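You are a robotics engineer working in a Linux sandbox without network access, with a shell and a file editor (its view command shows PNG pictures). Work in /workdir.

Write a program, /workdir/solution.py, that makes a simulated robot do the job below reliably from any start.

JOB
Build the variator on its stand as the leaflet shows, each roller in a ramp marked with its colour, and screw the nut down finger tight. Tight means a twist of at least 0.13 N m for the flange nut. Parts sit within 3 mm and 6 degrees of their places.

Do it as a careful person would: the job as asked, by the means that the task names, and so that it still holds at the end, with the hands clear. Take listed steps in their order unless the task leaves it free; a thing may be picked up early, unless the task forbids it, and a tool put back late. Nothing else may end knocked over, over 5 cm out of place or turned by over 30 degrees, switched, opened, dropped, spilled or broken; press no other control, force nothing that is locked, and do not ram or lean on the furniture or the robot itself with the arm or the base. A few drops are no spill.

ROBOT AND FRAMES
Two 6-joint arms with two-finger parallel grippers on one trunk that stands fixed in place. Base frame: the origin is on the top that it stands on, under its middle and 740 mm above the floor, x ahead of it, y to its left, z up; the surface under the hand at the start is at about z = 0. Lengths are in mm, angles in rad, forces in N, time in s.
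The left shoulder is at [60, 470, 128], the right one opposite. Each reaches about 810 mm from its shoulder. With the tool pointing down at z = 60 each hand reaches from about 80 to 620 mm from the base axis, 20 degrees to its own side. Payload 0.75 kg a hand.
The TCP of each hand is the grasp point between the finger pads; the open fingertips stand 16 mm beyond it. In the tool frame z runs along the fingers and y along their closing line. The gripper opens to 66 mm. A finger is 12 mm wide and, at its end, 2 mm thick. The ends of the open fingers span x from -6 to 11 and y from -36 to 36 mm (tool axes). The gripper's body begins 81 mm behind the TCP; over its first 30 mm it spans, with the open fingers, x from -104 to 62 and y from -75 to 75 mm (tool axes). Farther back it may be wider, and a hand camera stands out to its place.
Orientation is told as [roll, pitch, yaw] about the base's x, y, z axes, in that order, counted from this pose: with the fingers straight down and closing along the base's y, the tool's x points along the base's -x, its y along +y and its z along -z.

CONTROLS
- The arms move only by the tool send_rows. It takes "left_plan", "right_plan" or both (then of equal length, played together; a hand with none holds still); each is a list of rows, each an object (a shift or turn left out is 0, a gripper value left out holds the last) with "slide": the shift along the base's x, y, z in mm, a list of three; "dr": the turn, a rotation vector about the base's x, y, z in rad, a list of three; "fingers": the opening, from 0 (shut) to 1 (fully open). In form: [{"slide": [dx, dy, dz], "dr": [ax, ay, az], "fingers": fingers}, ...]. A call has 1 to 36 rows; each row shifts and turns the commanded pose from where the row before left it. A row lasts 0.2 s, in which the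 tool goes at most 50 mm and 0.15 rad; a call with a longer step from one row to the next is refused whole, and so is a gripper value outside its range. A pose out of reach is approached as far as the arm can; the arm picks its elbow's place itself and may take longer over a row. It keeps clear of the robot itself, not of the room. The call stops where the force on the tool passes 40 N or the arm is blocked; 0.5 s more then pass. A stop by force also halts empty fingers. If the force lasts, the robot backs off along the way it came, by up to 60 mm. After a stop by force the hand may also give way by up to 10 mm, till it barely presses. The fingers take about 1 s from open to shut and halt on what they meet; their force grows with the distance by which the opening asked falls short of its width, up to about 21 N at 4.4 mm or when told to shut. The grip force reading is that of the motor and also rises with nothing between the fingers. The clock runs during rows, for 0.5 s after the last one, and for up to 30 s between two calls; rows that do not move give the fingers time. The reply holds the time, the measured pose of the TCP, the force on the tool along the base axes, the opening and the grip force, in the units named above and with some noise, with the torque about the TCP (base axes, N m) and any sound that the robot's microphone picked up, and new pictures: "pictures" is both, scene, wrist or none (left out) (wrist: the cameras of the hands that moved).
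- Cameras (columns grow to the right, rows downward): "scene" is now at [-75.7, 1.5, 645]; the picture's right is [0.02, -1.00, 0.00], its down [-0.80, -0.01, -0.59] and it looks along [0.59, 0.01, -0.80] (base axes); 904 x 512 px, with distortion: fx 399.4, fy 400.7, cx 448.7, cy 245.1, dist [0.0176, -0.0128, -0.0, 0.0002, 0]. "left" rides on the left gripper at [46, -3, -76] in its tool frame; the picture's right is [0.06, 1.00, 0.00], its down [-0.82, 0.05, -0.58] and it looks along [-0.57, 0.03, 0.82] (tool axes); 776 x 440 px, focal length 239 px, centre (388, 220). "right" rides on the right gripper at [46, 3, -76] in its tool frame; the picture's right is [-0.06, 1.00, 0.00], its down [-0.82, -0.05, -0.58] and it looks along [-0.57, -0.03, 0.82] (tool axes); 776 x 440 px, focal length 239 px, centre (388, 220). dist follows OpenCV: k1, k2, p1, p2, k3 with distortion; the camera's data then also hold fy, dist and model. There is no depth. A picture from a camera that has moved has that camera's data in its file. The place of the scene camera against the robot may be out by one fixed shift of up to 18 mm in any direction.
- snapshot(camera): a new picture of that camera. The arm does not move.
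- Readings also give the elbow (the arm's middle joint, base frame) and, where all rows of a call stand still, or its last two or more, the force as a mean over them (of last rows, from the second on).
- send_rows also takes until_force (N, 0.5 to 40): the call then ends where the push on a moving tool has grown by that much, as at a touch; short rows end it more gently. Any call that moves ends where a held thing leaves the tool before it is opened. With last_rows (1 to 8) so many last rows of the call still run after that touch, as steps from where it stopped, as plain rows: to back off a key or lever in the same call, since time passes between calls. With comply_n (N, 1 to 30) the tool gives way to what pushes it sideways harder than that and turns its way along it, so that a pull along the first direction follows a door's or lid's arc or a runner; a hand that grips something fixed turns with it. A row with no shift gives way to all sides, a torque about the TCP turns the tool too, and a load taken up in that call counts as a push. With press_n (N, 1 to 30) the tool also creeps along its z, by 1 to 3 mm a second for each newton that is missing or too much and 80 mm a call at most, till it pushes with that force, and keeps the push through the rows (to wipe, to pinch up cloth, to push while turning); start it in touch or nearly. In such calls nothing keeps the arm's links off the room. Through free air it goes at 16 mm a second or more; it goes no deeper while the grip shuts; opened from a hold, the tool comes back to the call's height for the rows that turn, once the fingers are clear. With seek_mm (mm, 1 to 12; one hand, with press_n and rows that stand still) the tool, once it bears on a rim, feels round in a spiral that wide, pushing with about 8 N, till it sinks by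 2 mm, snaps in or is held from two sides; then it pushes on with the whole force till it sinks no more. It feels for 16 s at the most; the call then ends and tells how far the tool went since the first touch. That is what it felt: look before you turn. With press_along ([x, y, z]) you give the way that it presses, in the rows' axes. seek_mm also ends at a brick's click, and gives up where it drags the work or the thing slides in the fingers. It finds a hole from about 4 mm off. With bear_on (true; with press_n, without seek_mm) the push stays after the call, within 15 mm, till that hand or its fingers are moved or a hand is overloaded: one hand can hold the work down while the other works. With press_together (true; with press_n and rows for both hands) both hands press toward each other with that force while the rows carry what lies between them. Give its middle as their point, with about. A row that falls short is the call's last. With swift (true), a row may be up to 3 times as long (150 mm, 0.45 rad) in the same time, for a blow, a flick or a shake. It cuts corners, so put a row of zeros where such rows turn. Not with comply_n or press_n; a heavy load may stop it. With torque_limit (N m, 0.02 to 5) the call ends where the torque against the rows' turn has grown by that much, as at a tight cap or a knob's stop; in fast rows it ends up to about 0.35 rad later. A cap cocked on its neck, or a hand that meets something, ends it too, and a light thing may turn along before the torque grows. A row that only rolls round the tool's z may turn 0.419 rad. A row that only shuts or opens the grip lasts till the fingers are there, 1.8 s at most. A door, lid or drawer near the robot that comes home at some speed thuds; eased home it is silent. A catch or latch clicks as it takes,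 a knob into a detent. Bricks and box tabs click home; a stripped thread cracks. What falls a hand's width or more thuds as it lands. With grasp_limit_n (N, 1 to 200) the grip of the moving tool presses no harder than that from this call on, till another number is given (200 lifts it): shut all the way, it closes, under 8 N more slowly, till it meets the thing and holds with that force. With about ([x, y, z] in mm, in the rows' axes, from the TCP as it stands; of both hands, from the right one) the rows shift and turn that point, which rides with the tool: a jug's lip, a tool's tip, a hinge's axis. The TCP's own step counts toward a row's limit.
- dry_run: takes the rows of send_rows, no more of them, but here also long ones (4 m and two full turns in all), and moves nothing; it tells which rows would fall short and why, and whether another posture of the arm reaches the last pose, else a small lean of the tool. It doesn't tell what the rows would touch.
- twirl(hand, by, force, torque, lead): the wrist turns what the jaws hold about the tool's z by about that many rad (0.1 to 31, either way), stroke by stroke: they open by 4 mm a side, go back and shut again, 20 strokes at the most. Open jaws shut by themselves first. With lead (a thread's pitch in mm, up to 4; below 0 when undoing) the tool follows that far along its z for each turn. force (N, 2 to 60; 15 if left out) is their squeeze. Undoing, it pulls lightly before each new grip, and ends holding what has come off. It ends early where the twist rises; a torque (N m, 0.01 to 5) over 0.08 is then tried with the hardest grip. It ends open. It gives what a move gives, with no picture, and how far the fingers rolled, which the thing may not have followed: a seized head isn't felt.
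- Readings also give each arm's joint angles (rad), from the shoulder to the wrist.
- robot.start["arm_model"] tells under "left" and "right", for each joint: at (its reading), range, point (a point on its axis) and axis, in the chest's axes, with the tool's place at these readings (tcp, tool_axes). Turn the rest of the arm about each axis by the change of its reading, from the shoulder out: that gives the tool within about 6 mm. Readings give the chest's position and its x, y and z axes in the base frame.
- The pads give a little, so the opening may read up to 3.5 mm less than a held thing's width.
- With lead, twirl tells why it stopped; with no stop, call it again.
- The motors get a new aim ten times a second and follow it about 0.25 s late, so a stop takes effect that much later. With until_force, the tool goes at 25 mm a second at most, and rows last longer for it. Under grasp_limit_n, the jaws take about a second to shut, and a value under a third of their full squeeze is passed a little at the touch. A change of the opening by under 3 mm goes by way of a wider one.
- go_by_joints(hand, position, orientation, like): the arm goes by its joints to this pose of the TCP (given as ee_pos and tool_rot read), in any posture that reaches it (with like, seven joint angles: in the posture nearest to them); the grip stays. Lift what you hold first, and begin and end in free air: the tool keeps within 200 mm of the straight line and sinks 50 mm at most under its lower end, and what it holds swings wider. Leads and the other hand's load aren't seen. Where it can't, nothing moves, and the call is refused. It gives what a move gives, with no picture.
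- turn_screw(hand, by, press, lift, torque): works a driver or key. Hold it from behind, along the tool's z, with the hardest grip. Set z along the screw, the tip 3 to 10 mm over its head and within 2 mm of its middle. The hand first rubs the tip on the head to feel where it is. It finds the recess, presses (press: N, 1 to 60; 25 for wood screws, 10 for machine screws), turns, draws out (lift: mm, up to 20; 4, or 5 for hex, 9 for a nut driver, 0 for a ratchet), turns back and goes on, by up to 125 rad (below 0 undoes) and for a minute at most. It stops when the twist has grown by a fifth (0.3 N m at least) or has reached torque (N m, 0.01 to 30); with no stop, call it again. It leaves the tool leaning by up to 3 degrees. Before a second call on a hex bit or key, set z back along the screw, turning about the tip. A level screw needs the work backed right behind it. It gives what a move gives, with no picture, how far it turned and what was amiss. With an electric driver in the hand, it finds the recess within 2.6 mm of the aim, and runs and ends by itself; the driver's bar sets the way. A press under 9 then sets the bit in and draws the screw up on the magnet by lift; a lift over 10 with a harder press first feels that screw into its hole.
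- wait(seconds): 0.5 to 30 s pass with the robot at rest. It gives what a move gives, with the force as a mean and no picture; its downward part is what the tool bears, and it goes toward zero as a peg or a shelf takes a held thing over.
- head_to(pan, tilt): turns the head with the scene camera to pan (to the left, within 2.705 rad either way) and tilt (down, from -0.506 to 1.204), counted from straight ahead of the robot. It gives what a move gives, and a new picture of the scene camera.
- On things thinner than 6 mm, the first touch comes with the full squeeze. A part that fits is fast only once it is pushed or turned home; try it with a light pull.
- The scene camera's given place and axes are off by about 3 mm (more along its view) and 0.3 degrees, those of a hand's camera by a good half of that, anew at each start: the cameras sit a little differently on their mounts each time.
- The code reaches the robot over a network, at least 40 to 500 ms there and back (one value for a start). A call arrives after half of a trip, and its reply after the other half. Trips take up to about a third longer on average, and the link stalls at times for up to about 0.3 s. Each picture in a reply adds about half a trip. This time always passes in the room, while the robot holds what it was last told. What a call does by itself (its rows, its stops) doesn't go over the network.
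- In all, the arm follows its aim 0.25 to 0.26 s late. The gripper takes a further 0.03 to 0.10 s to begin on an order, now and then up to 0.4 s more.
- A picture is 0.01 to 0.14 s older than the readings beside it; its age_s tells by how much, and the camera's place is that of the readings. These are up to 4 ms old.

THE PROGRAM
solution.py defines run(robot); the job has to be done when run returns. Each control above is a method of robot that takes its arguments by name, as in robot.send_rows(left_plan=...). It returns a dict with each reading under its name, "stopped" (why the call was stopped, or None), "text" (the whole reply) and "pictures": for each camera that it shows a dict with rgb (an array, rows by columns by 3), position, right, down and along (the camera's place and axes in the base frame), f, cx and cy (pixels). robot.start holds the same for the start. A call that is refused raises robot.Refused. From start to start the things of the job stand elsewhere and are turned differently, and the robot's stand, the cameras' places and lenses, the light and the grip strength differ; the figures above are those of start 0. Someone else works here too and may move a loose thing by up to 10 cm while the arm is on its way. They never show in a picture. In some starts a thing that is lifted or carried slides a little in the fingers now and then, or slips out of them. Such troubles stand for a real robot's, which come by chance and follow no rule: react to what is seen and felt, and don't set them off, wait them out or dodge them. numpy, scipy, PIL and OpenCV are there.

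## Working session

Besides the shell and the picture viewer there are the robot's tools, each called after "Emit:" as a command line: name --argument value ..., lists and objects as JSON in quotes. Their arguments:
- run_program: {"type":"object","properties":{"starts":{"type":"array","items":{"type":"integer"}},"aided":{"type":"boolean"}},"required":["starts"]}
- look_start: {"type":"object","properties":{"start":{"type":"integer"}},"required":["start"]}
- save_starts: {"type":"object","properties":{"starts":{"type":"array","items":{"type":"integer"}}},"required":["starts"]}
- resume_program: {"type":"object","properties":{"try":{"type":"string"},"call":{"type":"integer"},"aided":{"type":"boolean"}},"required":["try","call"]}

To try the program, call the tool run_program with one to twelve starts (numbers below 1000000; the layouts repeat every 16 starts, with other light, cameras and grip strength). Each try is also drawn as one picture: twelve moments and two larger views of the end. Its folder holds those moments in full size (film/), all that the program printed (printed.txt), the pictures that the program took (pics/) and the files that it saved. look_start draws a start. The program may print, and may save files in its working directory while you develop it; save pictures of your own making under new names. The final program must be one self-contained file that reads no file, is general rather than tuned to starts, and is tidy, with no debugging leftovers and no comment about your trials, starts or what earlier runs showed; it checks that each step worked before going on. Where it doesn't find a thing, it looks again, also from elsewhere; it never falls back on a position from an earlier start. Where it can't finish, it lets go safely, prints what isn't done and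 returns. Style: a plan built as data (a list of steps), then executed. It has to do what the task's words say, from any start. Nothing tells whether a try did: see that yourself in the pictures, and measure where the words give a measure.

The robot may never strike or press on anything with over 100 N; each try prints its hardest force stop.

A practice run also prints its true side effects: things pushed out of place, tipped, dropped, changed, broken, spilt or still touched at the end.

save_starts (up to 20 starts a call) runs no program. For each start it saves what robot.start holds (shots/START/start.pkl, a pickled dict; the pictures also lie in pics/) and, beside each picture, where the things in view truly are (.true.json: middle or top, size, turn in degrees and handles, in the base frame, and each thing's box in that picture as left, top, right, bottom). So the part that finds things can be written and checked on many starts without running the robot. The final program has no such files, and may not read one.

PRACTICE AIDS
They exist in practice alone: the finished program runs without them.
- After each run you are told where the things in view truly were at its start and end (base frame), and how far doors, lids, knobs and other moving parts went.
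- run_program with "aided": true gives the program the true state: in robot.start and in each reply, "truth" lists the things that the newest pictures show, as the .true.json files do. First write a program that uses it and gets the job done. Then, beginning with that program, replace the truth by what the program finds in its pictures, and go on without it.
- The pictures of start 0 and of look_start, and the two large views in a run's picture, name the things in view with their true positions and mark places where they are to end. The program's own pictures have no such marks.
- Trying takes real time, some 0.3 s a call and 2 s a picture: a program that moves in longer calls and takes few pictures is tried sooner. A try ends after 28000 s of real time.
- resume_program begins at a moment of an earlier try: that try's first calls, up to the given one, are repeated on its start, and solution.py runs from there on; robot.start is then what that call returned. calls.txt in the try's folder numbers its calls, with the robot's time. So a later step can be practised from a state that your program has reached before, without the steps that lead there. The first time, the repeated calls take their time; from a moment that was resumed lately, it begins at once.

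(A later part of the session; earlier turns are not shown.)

```bash
cd /workdir; cat src/7_cell.py
```

```text
# ---------------------------------------------------------------- handling the parts

HEAD_POSES = [(0.0, 0.95), (0.3, 1.0), (-0.3, 1.0)]
VANTAGES = np.array([[90, 0, 0], [-100, 0, 0], [80, -190, 0], [-80, -190, 0], [80, 200, 0], [-80, 200, 0]])
FOUND = 0.5                                                    # share of edges that shows a part

# The uppermost thing on the stand, from which the hands take their bearings: its shape and pose,
# and the height of its foot on the stand.
Landmark = namedtuple("Landmark", "shape pose seat")


class Cell:
    """The robot at its bench: it finds parts, takes them and carries them."""

    def __init__(self, robot):
        self.robot = robot
        self.arms = self.left, self.right = Arm(self, "left"), Arm(self, "right")
        self.bench = self.planner = self.landmark = None
        self.loose = [SLEEVE, PULLEY, PLATE, NUT] + 3 * ROLLERS
        self.astray = None                                      # where a part was lost sight of

    def call(self, control, **arguments):
        reply = getattr(self.robot, control)(**arguments)
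        for arm in self.arms:
            arm.read(reply)
        return reply

    def travel(self, arm, goal, opening=None, look=False):
        arm.move(*self.planner.route(arm, goal), pace=22.0 if arm.hold else 35.0, opening=opening, look=look)

    def park(self, arm):
        home = Pose(flat(arm.shoulder) + [270, 0, 200], TOOL_DOWN)
        if norm(arm.pose.p - home.p) < 30:
            return
        if self.planner:
            self.travel(arm, home)
        else:
            arm.move(arm.within_reach(arm.pose.at_height(max(arm.pose.p[2], home.p[2]))), home)

    def survey(self, head=0):
        """Clears the scene camera's view and looks the bench over."""
        for arm in sorted(self.arms, key=lambda arm: abs(arm.pose.p[1] - arm.shoulder[1])):
            self.park(arm)
        pan, tilt = HEAD_POSES[head % len(HEAD_POSES)]
        picture = self.call("head_to", pan=pan, tilt=tilt)["pictures"]["scene"]
        bench = self.bench or Bench(picture)
        view = bench.view_of(picture)
        stand = bench.find_stand(view)
        if stand and norm(stand.p - bench.stand.p) > 12:
            moved = upright(stand.p, bench.stand.yaw + wrap(stand.yaw - bench.stand.yaw, np.pi))
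            self.landmark = self.landmark._replace(pose=moved @ bench.stand.inverse() @ self.landmark.pose)
            bench.stand = moved
        bench.survey(view, self.loose)
        if not self.bench:
            bench.rails = [Post(spot, 36, RAIL_TOP) for kind in ROLLERS for spot in bench.spots[kind.name][:3]]
            self.bench, self.planner = bench, Planner(bench, self.right)
            self.landmark = Landmark(bare_stand, bench.stand, 0.0)

    def call_up(self, arm):
        """Makes room for an arm, and has it measure its errors against the stand if it hasn't yet."""
        self.park(self.left if arm is self.right else self.right)
        if len(arm.sightings) >= 2:
            return
        shape, known, _ = self.landmark
        tips = []
        for swivel, lean, distance in ((-0.55, 0, 150), (0.45, 0.3, 130), (-1.35, 0.15, 125), (0, 0, 115)):
            tool = self.planner.viewpoint(arm, self.bench.stand.p, distance, swivel, lean)
            if tool is None or len(arm.sightings) == 3:
                continue
            self.travel(arm, tool, FULL_OPENING, look=True)
            fit = fit_shape(View(arm.picture, arm.mount), fingertips(arm.width), upright(np.zeros(3)),
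                            [2, 2, 2, 1e-4, 1e-4, 1e-4], (10, 7, 5, 3, 2, 2))
            if fit.share > max(tips, default=FOUND):
                arm.mount = arm.mount.shifted(-fit.pose.p)
                tips.append(fit.share)
            view, slack = arm.look(), [20, 20, 20, 0.1, 0.1, 0.1]
            poses = [Pose(known.p + dz * Z, turn(a * DEG * Z) @ known.R) for a in range(-9, 10, 3) for dz in (-10, 0, 10)]
            fit = best_fit(view, shape, poses, 25 if arm.sightings else 50, slack)
            fit = max(fit, fit_shape(view, shape, fit.pose, slack, (12, 8, 6, 4, 3, 2, 2)), key=share_of)
            if fit.share > FOUND:
                arm.calibrate(known @ fit.pose.inverse() @ view.camera)
        if len(arm.sightings) < 2:
            raise Failed(f"the {arm.side} hand's camera did not make out the stand")

    # -- finding

    def look_at(self, spot, distance):
        """Points the nearer hand at a spot, and gives its arm; None if it cannot."""
        left, right = (norm(flat(spot - arm.shoulder)) for arm in self.arms)
        arm = self.right if right < max(left, 590) else self.left
        self.call_up(arm)
        for swivel in (0, 0.7, -0.7, 1.4, -1.4):
            tool = self.planner.viewpoint(arm, spot, distance, swivel)
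            if tool:
                self.travel(arm, tool, FULL_OPENING, look=True)
                return arm
        return None

    def inspect(self, kind, spot):
        """Looks closely at a spot, and again if the part seems to lie off it; gives the arm that
        looked and the part's pose, or None."""
        seen = spot
        for radius in (48, 20):
            aim, arm = seen, self.look_at(seen, 80)
            if arm is None:
                return None
            view = self.bench.hide_likenesses(arm.look())
            fit = self.bench.search(view, kind, aim, radius)
            seen = middle_of(kind, fit.pose)
            if fit.share < 0.6 * kind.proof or norm(flat(seen - aim)) < 18:
                break
        if fit.share < kind.proof or (kind is SLEEVE and self.bench.search(view, NUT, seen, 14).share > fit.share):
            return None
        self.bench.forget(kind, spot)
        self.bench.note(kind, fit.pose)
        return arm, fit.pose

    def inspect_askew(self, kind, spot):
        """The same for a part that may have fallen onto something; a second view has to bear it out."""
        top = np.clip(self.bench.ground(spot, 60), 30, 80) + 20
        heights = np.arange(self.bench.floor(spot, -70) + kind.rests[0].lift, top, 16)
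        spot = flat(spot) + heights.mean() * Z
        arm = self.look_at(spot, 100)
        if arm is None:
            return None
        fit = search_askew(self.bench.hide_likenesses(arm.look()), kind, spot, heights)
        arm = fit.share > kind.proof and self.look_at(middle_of(kind, fit.pose), 65)
        if not arm:
            return None
        view = self.bench.hide_likenesses(arm.look())
        fit = weighed(view, kind, best_fit(view, kind.shape, [fit.pose], 10, ANY_WAY))
        if fit.share < kind.proof + 0.1:
            return None
        self.bench.note(kind, fit.pose)
        return arm, fit.pose

    def looks_for(self, kind):
        """Looks where the part was last seen, then with the scene camera, then with the hands' cameras."""
        bench, astray, self.astray = self.bench, self.astray, None
        if astray is not None:
            astray = flat(astray) + (bench.floor(astray) + kind.height / 2) * Z
            yield bench.off_base(astray) > 30 and self.inspect(kind, astray)
            yield self.inspect_askew(kind, astray)
        yield from (self.inspect(kind, spot) for spot in bench.spots[kind.name][:1])
        for head in range(len(HEAD_POSES)):
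            self.survey(head)
            yield from (self.inspect(kind, spot) for spot in bench.spots[kind.name][:2 + head])
        yield from (self.inspect_askew(kind, spot) for spot in [bench.stand.p] + bench.spots[kind.name][:2])
        for offset in VANTAGES:
            arm = self.look_at(bench.stand.p + offset, 220)
            if arm:
                yield from (self.inspect(kind, spot) for spot in bench.spots_in(arm.look(), self.loose, kind)[:2])

    def find(self, kind):
        found = next(filter(None, self.looks_for(kind)), None)
        if found is None:
            raise Failed(f"no {kind.name} was found")
        return found

    # -- taking and setting down

    def follow(self, arm, kind, part, shift):
        """The part's pose as the hand sees it now."""
        fit = fit_shape(arm.look(), kind.shape, part, slack_of(kind, part, shift), (2 * shift, 6, 4, 3, 2, 2))
        if fit.share < 0.7 * kind.proof or norm(fit.pose.p - part.p) > 2.5 * shift:
            raise Failed(f"the {kind.name} is no longer where it was seen")
        return fit.pose

    def pick(self, arm, kind, part, tool):
        """Takes a part with this grip, looking again on the way in."""
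        grip, width = part.inverse() @ tool, width_of(kind, tool.inverse() @ part)
        tips = tool.points(FINGERTIP)
        clear = 8 + np.max((tips - part.points(cylinder(min(kind.radius, 16), kind.height))) @ tool.axis)
        roomy = self.planner.allows(arm, tool, width + SPARE_OPENING, 1, middle_of(kind, part))
        spare = SPARE_OPENING if roomy else SCANT_OPENING
        self.travel(arm, backed(tool, clear + 15), width + spare)
        arm.move(backed(tool, clear), pace=12.0, look=True)
        part = self.follow(arm, kind, part, 5)
        arm.move(backed(part @ grip, clear - 4), part @ grip, pace=8.0)
        for _ in range(3):
            arm.settle(part @ grip, 0.7)
            part = self.follow(arm, kind, part, 3)
            if norm((part @ grip).p - arm.pose.p) < 1.3:
                break
        held = arm.pose.inverse() @ part
        if not arm.close_on(width, spare):
            arm.settle(backed(arm.pose, 2), 0.7)
            part = self.follow(arm, kind, part, 3)
            held = arm.pose.inverse() @ part
            if not arm.close_on(width, spare):
                raise Failed(f"the fingers did not close well on the {kind.name}")
        self.bench.forget(kind, middle_of(kind, part))
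        arm.hold = Hold(kind, held.shifted(-held.points(kind.grip * Z)[1] * Y), arm.width)
        arm.move(arm.within_reach(arm.pose.shifted(22 * Z)), pace=10.0, look=True)
        self.check_hold(arm)

    def check_hold(self, arm):
        """Measures how the part lies in the fingers; it may have turned, slid or swung there."""
        kind, held, _ = arm.hold
        view, slack = arm.look(upright(np.zeros(3))), [2, 0.7, 2, 0.02, 1e-4 if by_its_ends(held) else 0.05, 0.02]
        fit = fit_shape(view, kind.shape, held, slack)
        if fit.share < FOUND:
            pivot = Pose(held.points(kind.grip * Z), np.eye(3))
            poses = [(pivot @ Pose(dz * Z, turn(a * DEG * Y)) @ pivot.inverse()) @ held
                     for dz in (-3, 0, 3, 6, 10) for a in ([0] if by_its_ends(held) else range(-24, 25, 8))]
            slid = best_fit(view, kind.shape, poses, 6, slack)
            fit = slid if slid.share > max(fit.share + 0.1, 0.8 * FOUND) else fit
        if kind.radius > 20:
            poses = [fit.pose @ upright(np.zeros(3), a * DEG) for a in np.arange(-15, 16, 1.5)]
            fit = max(fit, best_fit(view, kind.shape, poses, 1, slack), key=share_of)
        if fit.share > 0.5 * FOUND:
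            arm.hold = arm.hold._replace(pose=fit.pose)

    def let_go(self, arm, spare, rise):
        arm.relax()
        arm.set_fingers(arm.width + spare)
        arm.move(arm.within_reach(arm.pose.shifted(rise * Z)), pace=10.0, free=False)

    def set_down(self, arm, landing):
        kind = arm.hold.kind
        self.travel(arm, landing.shifted(14 * Z) @ arm.hold.pose.inverse(), look=True)
        self.check_hold(arm)
        tool = landing @ arm.hold.pose.inverse()
        arm.move(tool.shifted(6 * Z), pace=8.0)
        for depth in (2, 6, 10):
            arm.move(tool.shifted(-depth * Z), pace=4.0, free=False)
            if arm.pose.p[2] > tool.p[2] - depth + 1.8:
                break
        self.let_go(arm, SPARE_OPENING, 25)
        self.bench.note(kind, landing)

    def put_aside(self, arm):
        """Sets down whatever the hand holds."""
        kind, held, _ = arm.hold
        places = self.bench.places(kind, arm.pose.p, self.right.shoulder)
        for level in (kind in ROLLERS, kind not in ROLLERS):
            landing = self.planner.landing(arm, kind, held, places, level)
            if landing:
                return self.set_down(arm, landing)
        raise Failed(f"no place was found for the {kind.name}")

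    def fetch(self, kind):
        """Gets a part into the right hand, passing it over or setting it upright first if need be."""
        for arm in self.arms:
            if arm.hold:
                self.put_aside(arm)
        for _ in range(5):
            arm, part = self.find(kind)
            tool = self.planner.fitting_grip(kind, part) if arm is self.right else None
            if tool:
                return self.pick(arm, kind, part, tool)
            part, tool, landing = self.planner.transfer(arm, kind, part)
            self.pick(arm, kind, part, tool)
            self.set_down(arm, landing)
        raise Failed(f"the {kind.name} could not be brought within reach")
```

```bash
cd /workdir; cat src/8_job.py
```

```text
# ---------------------------------------------------------------- building the variator

LEAFLET_SPIN = -88 * DEG                                       # the leaflet has a red ramp on the right
THIRD = 120 * DEG
RAMP_ENTRY, RAMP_REST, RAMP_HEIGHT = 29.5, 27.6, 16.4          # a roller's middle in the pulley's frame
PITCH = 1.25
STROKE = 2.6                                                   # the last joint swings this far each way
TIGHT = 0.13


class Builder(Cell):
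    """The steps of the job. Each has a check that goes by what the right hand sees or feels."""

    def __init__(self, robot):
        super().__init__(robot)
        self.twist = 0.0

    def on_stand(self, height, spin=0.0):
        """A pose on the stand's axis, turned by the spin against the uppermost thing on it."""
        return self.landmark.pose @ upright((height - self.landmark.seat) * Z, spin)

    def take_bearings(self, view):
        """Measures the uppermost thing on the stand anew; False if the view should show it and doesn't."""
        shape, pose, _ = self.landmark
        fit = fit_shape(view, shape, pose, [1.5, 1.5, 1, 0.004, 0.004, 0.05], (6, 6, 4, 3, 2, 2))
        if fit.count <= 40:
            return True
        if fit.share < 0.8 * FOUND:
            poses = [pose @ upright(np.zeros(3), a * DEG) for a in range(-12, 13, 3)]
            fit = best_fit(view, shape, poses, 12, [5, 5, 1, 0.004, 0.004, 0.05])
        if fit.share < 0.8 * FOUND:
            return False
        self.landmark = self.landmark._replace(pose=upright(fit.pose.p, fit.pose.yaw))
        return True

    def view_past_load(self, arm):
        view = arm.look()
        for radius, top, _ in arm.hold.kind.body:
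            view.hide((arm.pose @ arm.hold.pose).points(cylinder(radius, top)))
        return view

    def view_stand(self, spot, lean=0.0):
        """Looks at a spot on the stand, turning the wrist no more than need be."""
        arm = self.right
        self.call_up(arm)
        swivel = np.clip(wrap(yaw_of(arm.pose) - arm.bearing(spot)), -1.6, 1.6) if lean == 0 else 0.0
        tool = self.planner.viewpoint(arm, spot, 55, swivel, lean)
        if tool is None:
            raise Failed("the right hand cannot look at the stand")
        self.travel(arm, tool, FULL_OPENING, look=True)
        return arm.look()

    def handiest(self, seats):
        """Of these equal poses for the held part, the one that turns the wrist least."""
        arm = self.right
        return min(seats, key=lambda seat: abs(wrap(yaw_of(seat @ arm.hold.pose.inverse()) - arm.bearing(seat.p))))

    # -- fitting a part

    def gap(self, seat):
        """How far the held part is above this pose."""
        return float(((self.right.pose @ self.right.hold.pose).p - seat.p)[2])

    def steer(self, part, **manner):
        self.right.move(part @ self.right.hold.pose.inverse(), **manner)

    def feel_in(self, seat, gap):
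        """Circles with a light push until the part, which has met an edge, sinks."""
        arm = self.right
        spin = 2.5 * DEG if arm.hold.kind is PLATE else 0.0
        for radius in (0.8, 1.6, 2.6):
            for a in np.arange(7) * 60 * DEG:
                R = turn(spin * np.cos(3 * a) * radius * Z) @ seat.R
                self.steer(Pose(seat.p + radius * toward(a) + (gap - 5) * Z, R), pace=1.5, free=False)
                if self.gap(seat) < gap - 2.5:
                    return
        raise Failed(f"the {arm.hold.kind.name} does not go in")

    def lower(self, seat, end):
        """Lowers the held part stage by stage to this height over its seat; below 0 it is pressed on."""
        enough = max(end, 0) + 2.8
        for _ in range(20):
            gap = self.gap(seat)
            aim = gap - 8 if gap > enough + 6 else end
            self.steer(seat.shifted(aim * Z), pace=4.0, free=False)
            if self.gap(seat) > max(aim + 4, enough):
                self.check_hold(self.right)
            if self.gap(seat) > max(aim + 4, enough):
                self.feel_in(seat, self.gap(seat))
            elif aim == end:
                return
        raise Failed(f"the {self.right.hold.kind.name} does not reach its seat")

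    def line_up(self, seat_of, entry):
        """Brings the held part in line with its seat, just above an edge that it has to pass."""
        arm = self.right
        self.check_hold(arm)
        self.take_bearings(self.view_past_load(arm))
        above = seat_of().shifted((entry + 3) * Z)
        self.steer(above, pace=6.0)
        arm.settle(above @ arm.hold.pose.inverse())

    def fit_in(self, seat_of, push=3.0):
        """Brings the held part to its seat; where it does not go in, it is drawn back and lined up anew."""
        arm = self.right
        first, *later = arm.hold.kind.entries
        for attempt in range(3):
            self.travel(arm, seat_of().shifted((first + 12) * Z) @ arm.hold.pose.inverse(), look=True)
            if attempt == 0 and not self.take_bearings(self.view_past_load(arm)):
                self.survey()
                continue
            try:
                self.line_up(seat_of, first)
                for entry in later:
                    self.lower(seat_of(), entry + 4)
                    self.line_up(seat_of, entry)
                self.lower(seat_of(), -push)
                self.astray = self.bench.stand.p
                return
            except Failed:
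                if not arm.hold:
                    raise
                self.steer(seat_of().shifted((first + 12) * Z), pace=5.0, free=False)
        raise Failed(f"the {arm.hold.kind.name} does not go in")

    def mount(self, kind):
        """Slides the sleeve, the pulley or the ramp plate down the shaft."""
        self.fetch(kind)
        spins = np.arange(0, 2 * np.pi, 10 * DEG if kind is SLEEVE else THIRD)
        if kind is PULLEY:
            spins += LEAFLET_SPIN - self.landmark.pose.yaw
        spin = self.handiest([self.on_stand(kind.seat, a) for a in spins]).yaw - self.landmark.pose.yaw
        self.fit_in(lambda: self.on_stand(kind.seat, spin))
        self.let_go(self.right, 13, 25)

    def tick_off(self, kind):
        self.loose.remove(kind)
        self.astray = None

    def is_mounted(self, kind):
        view = self.view_stand(self.on_stand(PLATE.seat).p, 0.3)
        spins = [0] if kind is SLEEVE else range(0, 120, 6)
        seats = [self.on_stand(kind.seat, a * DEG) for a in spins]
        fit = best_fit(view, kind.shape, seats, 2, [1, 1, 3, 0.02, 0.02, 0.1])
        if fit.share < FOUND or abs(fit.pose.p[2] - seats[0].p[2]) > 2.5:
            return False
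        spin = wrap(fit.pose.yaw - self.landmark.pose.yaw, THIRD)
        if kind is PLATE and abs(spin) > 4 * DEG:
            return False
        if kind is SLEEVE:
            self.landmark = self.landmark._replace(shape=sleeved_stand)
        else:
            self.landmark = Landmark(pulley if kind is PULLEY else covered_pulley, self.on_stand(kind.seat, spin), kind.seat)
        self.take_bearings(view)
        self.tick_off(kind)
        self.bench.laid.clear()
        self.bench.built += [(radius, kind.seat + top, bore) for radius, top, bore in kind.body]
        return True

    # -- the rollers

    def in_ramp(self, ramp, radius):
        """Where a roller's middle is in this ramp, with x pointing outward; ramps count from a red one."""
        return self.on_stand(PULLEY.seat + RAMP_HEIGHT, ramp * 60 * DEG) @ upright(radius * X)

    def lay_roller(self, kind, ramp):
        self.fetch(kind)
        arm = self.right
        about_face = abs(wrap(self.in_ramp(ramp, 0).yaw - arm.bearing(self.bench.stand.p))) > np.pi / 2

        def seat_of():
            """Between the ramp's walls, as deep as it goes with the fingertips above them."""
            middle = self.in_ramp(ramp, RAMP_ENTRY)
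            tips = RAMP_HEIGHT + middle_of(kind, arm.hold.pose)[2] - FINGERTIP[2]
            R = tool_turn(middle.yaw + about_face * np.pi) @ arm.hold.pose.R
            return Pose(middle.p + max(WALL_TOP + 1.8 - tips, 0) * Z - kind.height / 2 * R[:, 2], R)

        self.fit_in(seat_of, push=0.0)
        self.let_go(arm, 9, 25)

    def is_laid(self, kind, ramp):
        """The roller's colour has to show in the ramp: with its outline, or else from two sides."""
        for lean in (0.0, 0.35):
            view = self.view_stand(self.in_ramp(ramp, RAMP_REST).p, lean)
            self.take_bearings(view)
            middle = self.in_ramp(ramp, RAMP_REST)
            hue = view.hue(middle.points(disc(3.5, 1) + 6 * Z)) * (1 if kind is RED_ROLLER else -1)
            if np.percentile(hue, 25) < 0.08:
                return False
            seat = middle @ Pose(-kind.height / 2 * Y, turn(-np.pi / 2 * X))
            fit = best_fit(view, kind.shape, [seat], 4, [3, 3, 1, 0.03, 0.03, 0.1])
            if fit.share > FOUND and np.all(abs(middle.inverse().points(middle_of(kind, fit.pose))) < [4, 3.5, 2.5]):
                break
        self.tick_off(kind)
        self.bench.laid.append(seat)
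        return True

    # -- the nut

    def see_nut(self, view):
        """The nut on the shaft, where its steel covers the brass of the plate's hub, or None."""
        poses = [self.on_stand(height, a * DEG) for height in np.arange(NUT.seat, SHAFT_TOP, 2.0) for a in range(0, 60, 10)]
        fit = best_fit(view, nut, poses, 1, [0.5, 0.5, 3, 0.01, 0.01, 0.2])
        flange, around = (np.median(view.warmth(fit.pose.points(ring(radius, z, ANY, 24).points)))
                          for radius, z in ((10, 3), (24, -12)))
        return fit.pose if fit.share > 0.8 * FOUND and flange < around - 0.15 else None

    def start_nut(self):
        """Sets the nut on the shaft's end and gives it its first turns."""
        self.fetch(NUT)
        arm, rest = self.right, SHAFT_TOP - NUT.entries[0]
        spin = self.handiest([self.on_stand(rest, a * DEG) for a in range(0, 360, 10)]).yaw - self.landmark.pose.yaw
        self.fit_in(lambda: self.on_stand(rest, spin))
        arm.relax(down=8.0)
        arm.roll(STROKE + 0.2 - arm.order[5], 0.12, torque_limit=0.25)
        arm.relax()
        arm.set_fingers(30)

    def nut_is_on(self):
        view = self.view_stand(self.on_stand(NUT.seat).p)
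        self.take_bearings(view)
        if self.see_nut(view) is None:
            return False
        self.tick_off(NUT)
        return True

    def grip_nut(self):
        """Takes the nut by two flats, with the wrist wound back; gives its height over its seat."""
        arm = self.right
        if norm(flat(arm.pose.p - self.landmark.pose.p)) > 4 or arm.pose.tilt < np.pi - 0.1 or arm.pose.p[2] > 110:
            above = Pose(self.on_stand(SHAFT_TOP + 32).p, tool_turn(arm.bearing(self.bench.stand.p) + 1.5))
            self.travel(arm, above, 32)
        arm.roll(-STROKE - arm.order[5], 0.41, look=True)
        view = arm.look()
        self.take_bearings(view)
        pose = self.see_nut(view)
        if pose is None:
            self.loose, self.astray = [NUT], self.bench.stand.p
            raise Failed("the nut is not seen on the shaft")
        yaw = yaw_of(arm.pose)
        yaw += wrap(pose.yaw + np.pi / 2 - yaw + 0.2, 60 * DEG) - 0.2
        for over_flange in (2.2, 4.2):
            tool = Pose(pose.p + (NUT.body[0][1] + over_flange + FINGERTIP[2]) * Z, tool_turn(yaw))
            arm.move(tool, pace=6.0)
            arm.settle(tool, 0.9)
            if arm.close_on(NUT.width, 13):
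                return pose.p[2] - self.on_stand(NUT.seat).p[2]
        raise Failed("the fingers did not close well on the nut")

    def stroke(self, step, idle):
        """Turns the held nut until the wrist is at its end or the twist rises; tells whether it rose.
        idle collects the twist that is read while the nut runs freely."""
        arm, end = self.right, STROKE + 0.15
        for _ in range(int(np.ceil((end - arm.order[5]) / 2.0))):
            stopped = arm.roll(min(end - arm.order[5], 2.0), step, torque_limit=0.2)
            if arm.width < NUT.width - 5:
                return False
            if stopped or arm.twist > np.median(idle) + 0.14:
                return True
            idle.append(arm.twist)
        return False

    def snug(self, idle):
        """Twists the seated nut a little at a time; the mean of three readings counts as its twist."""
        arm, readings = self.right, []
        while len(readings) < 8 and self.twist < 2 * TIGHT and arm.order[5] < arm.limits[5, 1] - 0.08:
            arm.roll(0.03, 0.015)
            readings.append(arm.twist - np.median(idle))
            self.twist = max(self.twist, sum(readings[-3:]) / 3)

    def tighten_nut(self):
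        """Screws the nut down stroke by stroke; where it binds above its seat, it is first undone a little."""
        arm, idle, self.twist, snugged = self.right, [0.05], 0.0, 0
        if NUT in self.loose and not self.nut_is_on():
            self.start_nut()
            self.nut_is_on()
        for _ in range(16):
            height = self.grip_nut()
            arm.relax(down=5.0 if height > 5 else 3.0)
            if self.stroke(0.14 if height > 2.5 else 0.07, idle):
                if height > 4.5:
                    arm.roll(max(-2.0, -STROKE - 0.2 - arm.order[5]), 0.14)
                else:
                    self.snug(idle)
                    snugged += 1
            arm.relax()
            arm.set_fingers(30)
            if self.twist > (1.35 if snugged < 3 else 1) * TIGHT:
                return arm.move(arm.pose.shifted(25 * Z), pace=10.0, free=False)
        raise Failed("the nut does not come tight")

    def nut_is_tight(self):
        view = self.view_stand(self.on_stand(NUT.seat).p, 0.45)
        self.take_bearings(view)
        pose = self.see_nut(view)
        return pose is not None and pose.p[2] < self.on_stand(NUT.seat + 1.8).p[2] and self.twist > TIGHT

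    # -- beginning and end

    def get_ready(self):
        self.survey()
        self.call_up(self.right)

    def is_ready(self):
        return len(self.right.sightings) >= 2

    def clear_hands(self):
        for arm in self.arms:
            if arm.hold:
                self.put_aside(arm)
            self.park(arm)

    def hands_are_clear(self):
        return all(not arm.hold and arm.pose.p[2] > 150 for arm in self.arms)


# ---------------------------------------------------------------- the plan

Step = namedtuple("Step", "title action check arguments")

PLAN = [
    Step("find the stand and the parts", Builder.get_ready, Builder.is_ready, ()),
    Step("slide the sleeve onto the shaft", Builder.mount, Builder.is_mounted, (SLEEVE,)),
    Step("slide the pulley onto the sleeve", Builder.mount, Builder.is_mounted, (PULLEY,)),
    *(Step(f"lay {kind.name} {n + 1} in a ramp of its colour", Builder.lay_roller, Builder.is_laid, (kind, 2 * n + first))
      for first, kind in enumerate(ROLLERS) for n in range(3)),
    Step("set the ramp plate on, its slides over the ribs", Builder.mount, Builder.is_mounted, (PLATE,)),
    Step("start the flange nut on the thread", Builder.start_nut, Builder.nut_is_on, ()),
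    Step("screw the flange nut down finger tight", Builder.tighten_nut, Builder.nut_is_tight, ()),
    Step("take the hands clear", Builder.clear_hands, Builder.hands_are_clear, ()),
]
TRIES = 5


def carry_out(builder, step):
    """Tries a step until its check passes, and tells whether it did."""
    for _ in range(TRIES):
        try:
            step.action(builder, *step.arguments)
        except (Failed, builder.robot.Refused) as trouble:
            print(f"{step.title}: {trouble}")
        try:
            if not any(arm.hold for arm in builder.arms) and step.check(builder, *step.arguments):
                return True
        except (Failed, builder.robot.Refused) as trouble:
            print(f"checking '{step.title}': {trouble}")
    return False


def run(robot):
    builder = Builder(robot)
    for number, step in enumerate(PLAN):
        if not carry_out(builder, step):
            carry_out(builder, PLAN[-1])
            print("Not done: " + "; ".join(step.title for step in PLAN[number:-1] or [step]))
            return
    print(f"The variator is built; the nut took {builder.twist:.2f} N m.")
```

```bash
cd /workdir; cat src/1_base.py src/2_vision.py
```

```text
"""Builds the variator on its stand: sleeve, pulley, red and green rollers, ramp plate, flange nut.

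The scene camera gives the rough places of the parts. The hand cameras then fit edge models of
the parts and of the stand, and every grip and every fit is steered by those pictures. The right
hand assembles; the left one passes over what lies beyond the right one's reach.
Lengths are in mm and angles in rad; z = 0 is the table.
"""
from collections import namedtuple
from copy import copy
from itertools import islice, product

import cv2
import numpy as np
from scipy.ndimage import median_filter
from scipy.optimize import least_squares
from scipy.spatial.transform import Rotation

X, Y, Z = np.eye(3)
TOOL_DOWN = np.diag([-1.0, 1.0, -1.0])
DEG = np.pi / 180


class Failed(Exception):
    """A step could not be done."""


# ---------------------------------------------------------------- geometry

def turn(vector):
    return Rotation.from_rotvec(vector).as_matrix()


def turn_vector(matrix):
    return Rotation.from_matrix(matrix).as_rotvec()


def unit(v):
    return v / np.maximum(np.linalg.norm(v, axis=-1, keepdims=True), 1e-12)


def norm(v):
    return float(np.linalg.norm(v))


def wrap(angle, period=2 * np.pi):
    return (angle + period / 2) % period - period / 2


def heading(v):
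    return float(np.arctan2(v[1], v[0]))


def toward(angle):
    return np.array([np.cos(angle), np.sin(angle), 0.0])


def flat(v):
    return np.array([v[0], v[1], 0.0])


def swing(a, b):
    """The least turn that takes direction a to direction b."""
    axis = np.cross(a, b)
    if norm(axis) < 1e-9:
        axis = np.cross(a, X if abs(a[0]) < 0.9 else Y)
    return turn(unit(axis) * np.arctan2(norm(np.cross(a, b)), a @ b))


class Pose(namedtuple("Pose", "p R")):
    """A position and a rotation matrix; a @ b chains two of them."""

    def __matmul__(self, other):
        return Pose(self.p + self.R @ other.p, self.R @ other.R)

    def inverse(self):
        return Pose(-self.R.T @ self.p, self.R.T)

    def points(self, local):
        return np.asarray(local) @ self.R.T + self.p

    def shifted(self, by):
        return Pose(self.p + by, self.R)

    def at_height(self, z):
        return Pose(flat(self.p) + z * Z, self.R)

    @property
    def axis(self):
        return self.R[:, 2]

    @property
    def tilt(self):
        return float(np.arccos(np.clip(self.R[2, 2], -1, 1)))

    @property
    def yaw(self):
        return float(np.arctan2(self.R[1, 0] - self.R[0, 1], self.R[0, 0] + self.R[1, 1]))


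def upright(p, yaw=0.0):
    return Pose(np.array(p, float), turn(yaw * Z))


def tool_turn(yaw, lean=0.0):
    """The tool pointing down; a lean over 0 swings the fingertips away from the hand camera."""
    return turn(yaw * Z) @ turn(-lean * Y) @ TOOL_DOWN


# ---------------------------------------------------------------- pictures and edge fitting

# Colour steps from the inside of an edge to its outside; ANY takes a step of any kind.
ANY = np.zeros(3)
LIGHT = unit(np.array([1.0, 1.0, 1.0]))
DARK = -LIGHT
BLUE = unit(np.array([-1.0, 0.0, 1.0]))
RED = 1.3 * unit(np.array([1.0, -1.6, 0.5]))                   # these two show faintly, and count for more
GREEN = 2.4 * unit(np.array([-1.0, 1.0, 0.0]))
BRASS = unit(np.array([0.4, 0.6, -1.0]))

# Corners of a finger's gripping face in the tool frame, y counted outward from that face.
FINGER = np.array([[8.9, 0.1, 17.2], [-1.2, -0.1, 16.5], [-11.8, 3.0, -11.5], [11.5, 17.3, -5.7]])
FINGERTIP = np.array([3.8, 0.0, 16.5])

# Samples of a thing's edges: points, tangents, outward directions and colour steps.
Edges = namedtuple("Edges", "points along out tone")
# A fitted pose, with the share of its edges that were found and the number that were in view.
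Fit = namedtuple("Fit", "pose share count")


def share_of(fit):
    return fit.share


class View:
    """A picture with its camera; the camera's z looks ahead and its x to the picture's right."""

    def __init__(self, picture, camera=None):
        self.rgb = np.asarray(picture["rgb"], np.float32)
        self.camera = camera or camera_of(picture)
        self.focal = np.array([picture["f"], picture.get("fy", picture["f"])], float)
        self.centre = np.array([picture["cx"], picture["cy"]], float) - 0.5
        self.dist = np.array(picture.get("dist", np.zeros(5)), float)
        self.clear = np.ones(self.rgb.shape[:2], np.float32)

    def project(self, points):
        local = (points - self.camera.p) @ self.camera.R
        xy = local[..., :2] / np.maximum(local[..., 2:], 1.0)
        if self.dist.any():
            k1, k2, p1, p2, k3 = self.dist
            x, y = xy[..., 0], xy[..., 1]
            r2 = np.minimum(x * x + y * y, 3.0)
            gain = 1 + r2 * (k1 + r2 * (k2 + r2 * k3))
            xy = np.stack([x * gain + 2 * p1 * x * y + p2 * (r2 + 2 * x * x),
                           y * gain + 2 * p2 * x * y + p1 * (r2 + 2 * y * y)], -1)
        return xy * self.focal + self.centre

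    def along_sight(self, point, z):
        """The point at this height that lies behind the same pixel."""
        return self.camera.p + (point - self.camera.p) * (z - self.camera.p[2]) / (point[2] - self.camera.p[2])

    def hue(self, points):
        """How much redder than green the picture is at these points."""
        colours = sample(self.rgb, self.project(points))
        return (colours[..., 0] - colours[..., 1]) / (colours[..., 0] + colours[..., 1] + 10)

    def warmth(self, points):
        """How much redder than blue the picture is at these points."""
        colours = sample(self.rgb, self.project(points))
        return (colours[..., 0] - colours[..., 2]) / (colours[..., 0] + colours[..., 2] + 20)

    def sees(self, pixels):
        return sample(self.clear, pixels) > 0.99

    def hide(self, points, margin=2):
        """Masks the picture of the convex body around these points."""
        hull = cv2.convexHull(np.clip(self.project(points), -4000, 4000).round().astype(np.int32))
        cv2.fillConvexPoly(self.clear, hull, 0)
        cv2.polylines(self.clear, [hull], True, 0, 2 * margin + 1)

    def hide_fingers(self, tool, width):
        for side in (-1, 1):
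            tip, heel, back, edge = FINGER
            body = np.array([tip, heel, heel + 3 * (back - heel), tip + 3 * (edge - tip),
                             tip + [0.5, 2.5, 0], [16, 70, -45], [0, 0, -45]])
            self.hide(tool.points(body * [1, side, 1] + side * width / 2 * Y))


def camera_of(picture):
    axes = np.array([picture["right"], picture["down"], picture["along"]], float).T
    return Pose(np.array(picture["position"], float), turn(turn_vector(axes)))


def sample(image, pixels):
    """The image at these pixels, interpolated; zero outside it."""
    rows = np.asarray(pixels, np.float32).reshape(-1, 2)
    padded = np.concatenate([rows, np.zeros((-len(rows) % 512, 2), np.float32)]).reshape(-1, 512, 2)
    values = cv2.remap(image, padded, None, cv2.INTER_LINEAR).reshape((-1,) + image.shape[2:])
    return values[:len(rows)].reshape(np.shape(pixels)[:-1] + image.shape[2:])


def edges(points, along, out, tone):
    points = np.atleast_2d(points)
    return Edges(points, *(np.broadcast_to(v, points.shape) for v in (along, out, tone)))


def join(parts):
    return Edges(*(np.concatenate(column) for column in zip(*parts)))


def keep(part, wanted):
    return Edges(*(column[wanted] for column in part))


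def line(a, b, out, tone, count, inset=0.1):
    a, b = np.array(a, float), np.array(b, float)
    return edges(a + np.linspace(inset, 1 - inset, count)[:, None] * (b - a), unit(b - a), out, tone)


def ring(radius, z, tone, count, outward=1, span=(0, 360)):
    angle = np.interp(np.arange(count) + 0.5, [0, count], span) * DEG
    radial = np.c_[np.cos(angle), np.sin(angle), np.zeros(count)]
    return edges(radius * radial + z * Z, np.cross(Z, radial), outward * radial, tone)


def turned(part, angle):
    R = turn(angle * Z)
    return Edges(part.points @ R.T, part.along @ R.T, part.out @ R.T, part.tone)


def near_side(part, eye, near=True):
    """Those samples of a ring that lie on the side of its cylinder which the eye sees."""
    facing = np.sum((eye - part.points) * unit(part.points * [1, 1, 0]), 1) > 0
    return keep(part, facing == near)


def cylinder(radius, top):
    return np.concatenate([ring(radius, z, ANY, 16).points for z in (0, top)])


def flanks(radius, z0, z1, eye, tone, count):
    """The two outlines of a cylinder's side."""
    half = np.arccos(min(radius / max(norm(eye[:2]), 1e-6), 1.0))
    normals = [toward(heading(eye) + side * half) for side in (-1, 1)]
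    both = join([line(radius * n + z0 * Z, radius * n + z1 * Z, n, tone, count) for n in normals])
    return keep(both, np.full(2 * count, half > 0.3))


def unhidden(part, eye, radius, z0, z1):
    """Those samples which a cylinder about the z axis does not hide from the eye."""
    rise = eye[2] - part.points[:, 2:]
    ends = np.clip((np.array([z0, z1]) - part.points[:, 2:]) / np.where(abs(rise) < 1e-6, 1e-6, rise), 0, 1)
    run = eye[:2] - part.points[:, :2]
    closest = -np.sum(part.points[:, :2] * run, 1) / np.maximum(np.sum(run * run, 1), 1e-9)
    t = np.clip(closest, ends.min(1), ends.max(1))
    inside = np.linalg.norm(part.points[:, :2] + t[:, None] * run, axis=1) < radius
    return keep(part, ~inside | (ends[:, 0] == ends[:, 1]))


def outline(view, shape, pose):
    """A shape's edges as this view would show them, with their pixels and outward normals."""
    part = shape(pose.inverse().points(view.camera.p))
    pixels = view.project(pose.points(part.points))
    along = view.project(pose.points(part.points + 0.1 * part.along)) - pixels
    out = view.project(pose.points(part.points + 0.1 * part.out)) - pixels
    normals = unit(along[:, ::-1] * [1, -1])
    normals *= np.where(np.sum(normals * out, 1, keepdims=True) < 0, -1, 1)
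    return part, pixels, normals


def step_strength(change, tone):
    """How much of the wanted colour step there is in these changes of colour."""
    signed = np.maximum(-np.sum(change * tone, -1), 0)
    return np.where(np.any(tone != 0, -1), signed, np.linalg.norm(change, axis=-1))


def find_edges(view, pixels, normals, tone, reach):
    """For each sample: how far along its normal the likeliest edge lies, and its strength."""
    offsets = np.arange(-reach - 1, reach + 1.01, 0.5)
    across = pixels[:, None] + normals[:, None] * offsets[:, None]
    sideways = (normals[:, ::-1] * [1, -1])[:, None]
    colours = sum(sample(view.rgb, across + k * sideways) for k in (-1, 0, 1)) / 3
    strength = step_strength(colours[:, 2:] - colours[:, :-2], tone[:, None])
    offsets, across = offsets[2:-2], across[:, 2:-2]
    before, middle, after = strength[:, :-2], strength[:, 1:-1], strength[:, 2:]
    crest = (middle >= before) & (middle > after) & view.sees(across)
    merit = crest * np.sqrt(middle) * np.exp(-0.5 * (offsets / reach) ** 2)
    best = (np.arange(len(pixels)), merit.argmax(1))
    bend = np.minimum(before[best] - 2 * middle[best] + after[best], -1e-6)
    shift = offsets[best[1]] + np.clip(0.25 * (before[best] - after[best]) / bend, -0.5, 0.5)
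    return shift, middle[best] * crest[best]


def fit_shape(view, shape, guess, slack, reaches=(6, 4, 3, 2, 2), prior=None):
    """Fits a shape's edges to the picture. slack: how far it may lie from the prior, along and
    about x, y and z."""
    pose, prior = guess, prior or guess
    stiffness = 1 / np.array(slack, float)
    for reach in reaches:
        part, pixels, normals = outline(view, shape, pose)
        seen = view.sees(pixels)
        if seen.sum() < 8:
            return Fit(guess, 0.0, 0)
        part, pixels, normals = keep(part, seen), pixels[seen], normals[seen]
        shift, strength = find_edges(view, pixels, normals, part.tone, reach)
        found = pixels + normals * shift[:, None]
        trust = np.clip((strength - 3) / 12, 0, 1)
        for scale in np.array([0.5, 0.3, 0.2, 0.2]) * reach:
            points = pose.points(part.points)
            pixels = view.project(points)
            miss = np.sum((found - pixels) * normals, 1)
            slope = np.stack([np.sum((view.project(points + 0.01 * a) - pixels) * normals, 1) / 0.01
                              for a in (X, Y, Z)], 1)
            slope = np.c_[slope, np.cross(points - pose.p, slope)]
            weight = trust / (1 + (miss / scale) ** 2) ** 2
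            off = np.r_[prior.p - pose.p, turn_vector(prior.R @ pose.R.T)]
            step = np.linalg.solve(slope.T @ (slope * weight[:, None]) + np.diag(stiffness ** 2),
                                   slope.T @ (weight * miss) + stiffness ** 2 * off)
            pose = Pose(pose.p + step[:3], turn(step[3:]) @ pose.R)
    return Fit(pose, float(np.mean((abs(miss) < 0.8) & (strength > 5))), len(miss))


def scan(view, shape, poses, shifts, blur=1.2):
    """How well the shape's edges meet the picture's at each pose (rows) and shift (columns)."""
    smooth = cv2.GaussianBlur(view.rgb, (0, 0), blur)
    du, dv = (cv2.Sobel(smooth, cv2.CV_32F, dx, 1 - dx, ksize=1) / 2 for dx in (1, 0))
    size = np.sqrt(np.sum(du * du + dv * dv, 2, keepdims=True)) + 4.0
    du, dv = du / size * view.clear[..., None], dv / size * view.clear[..., None]
    scores = []
    for pose in poses:
        part, _, normals = outline(view, shape, pose)
        pixels = view.project(pose.points(part.points) + shifts[:, None])
        change = sample(du, pixels) * normals[:, :1] + sample(dv, pixels) * normals[:, 1:]
        seen = sample(view.clear, pixels).sum(1)
        scores.append(step_strength(change, part.tone).sum(1) / np.maximum(seen, 0.6 * len(normals)))
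    return np.array(scores)


def disc(radius, step):
    """Level shifts on a grid, out to this radius."""
    ticks = np.arange(-np.floor(radius / step), radius / step + 0.01) * step
    grid = np.stack(np.meshgrid(ticks, ticks, [0.0]), -1).reshape(-1, 3)
    return grid[np.linalg.norm(grid, axis=1) <= radius]
```

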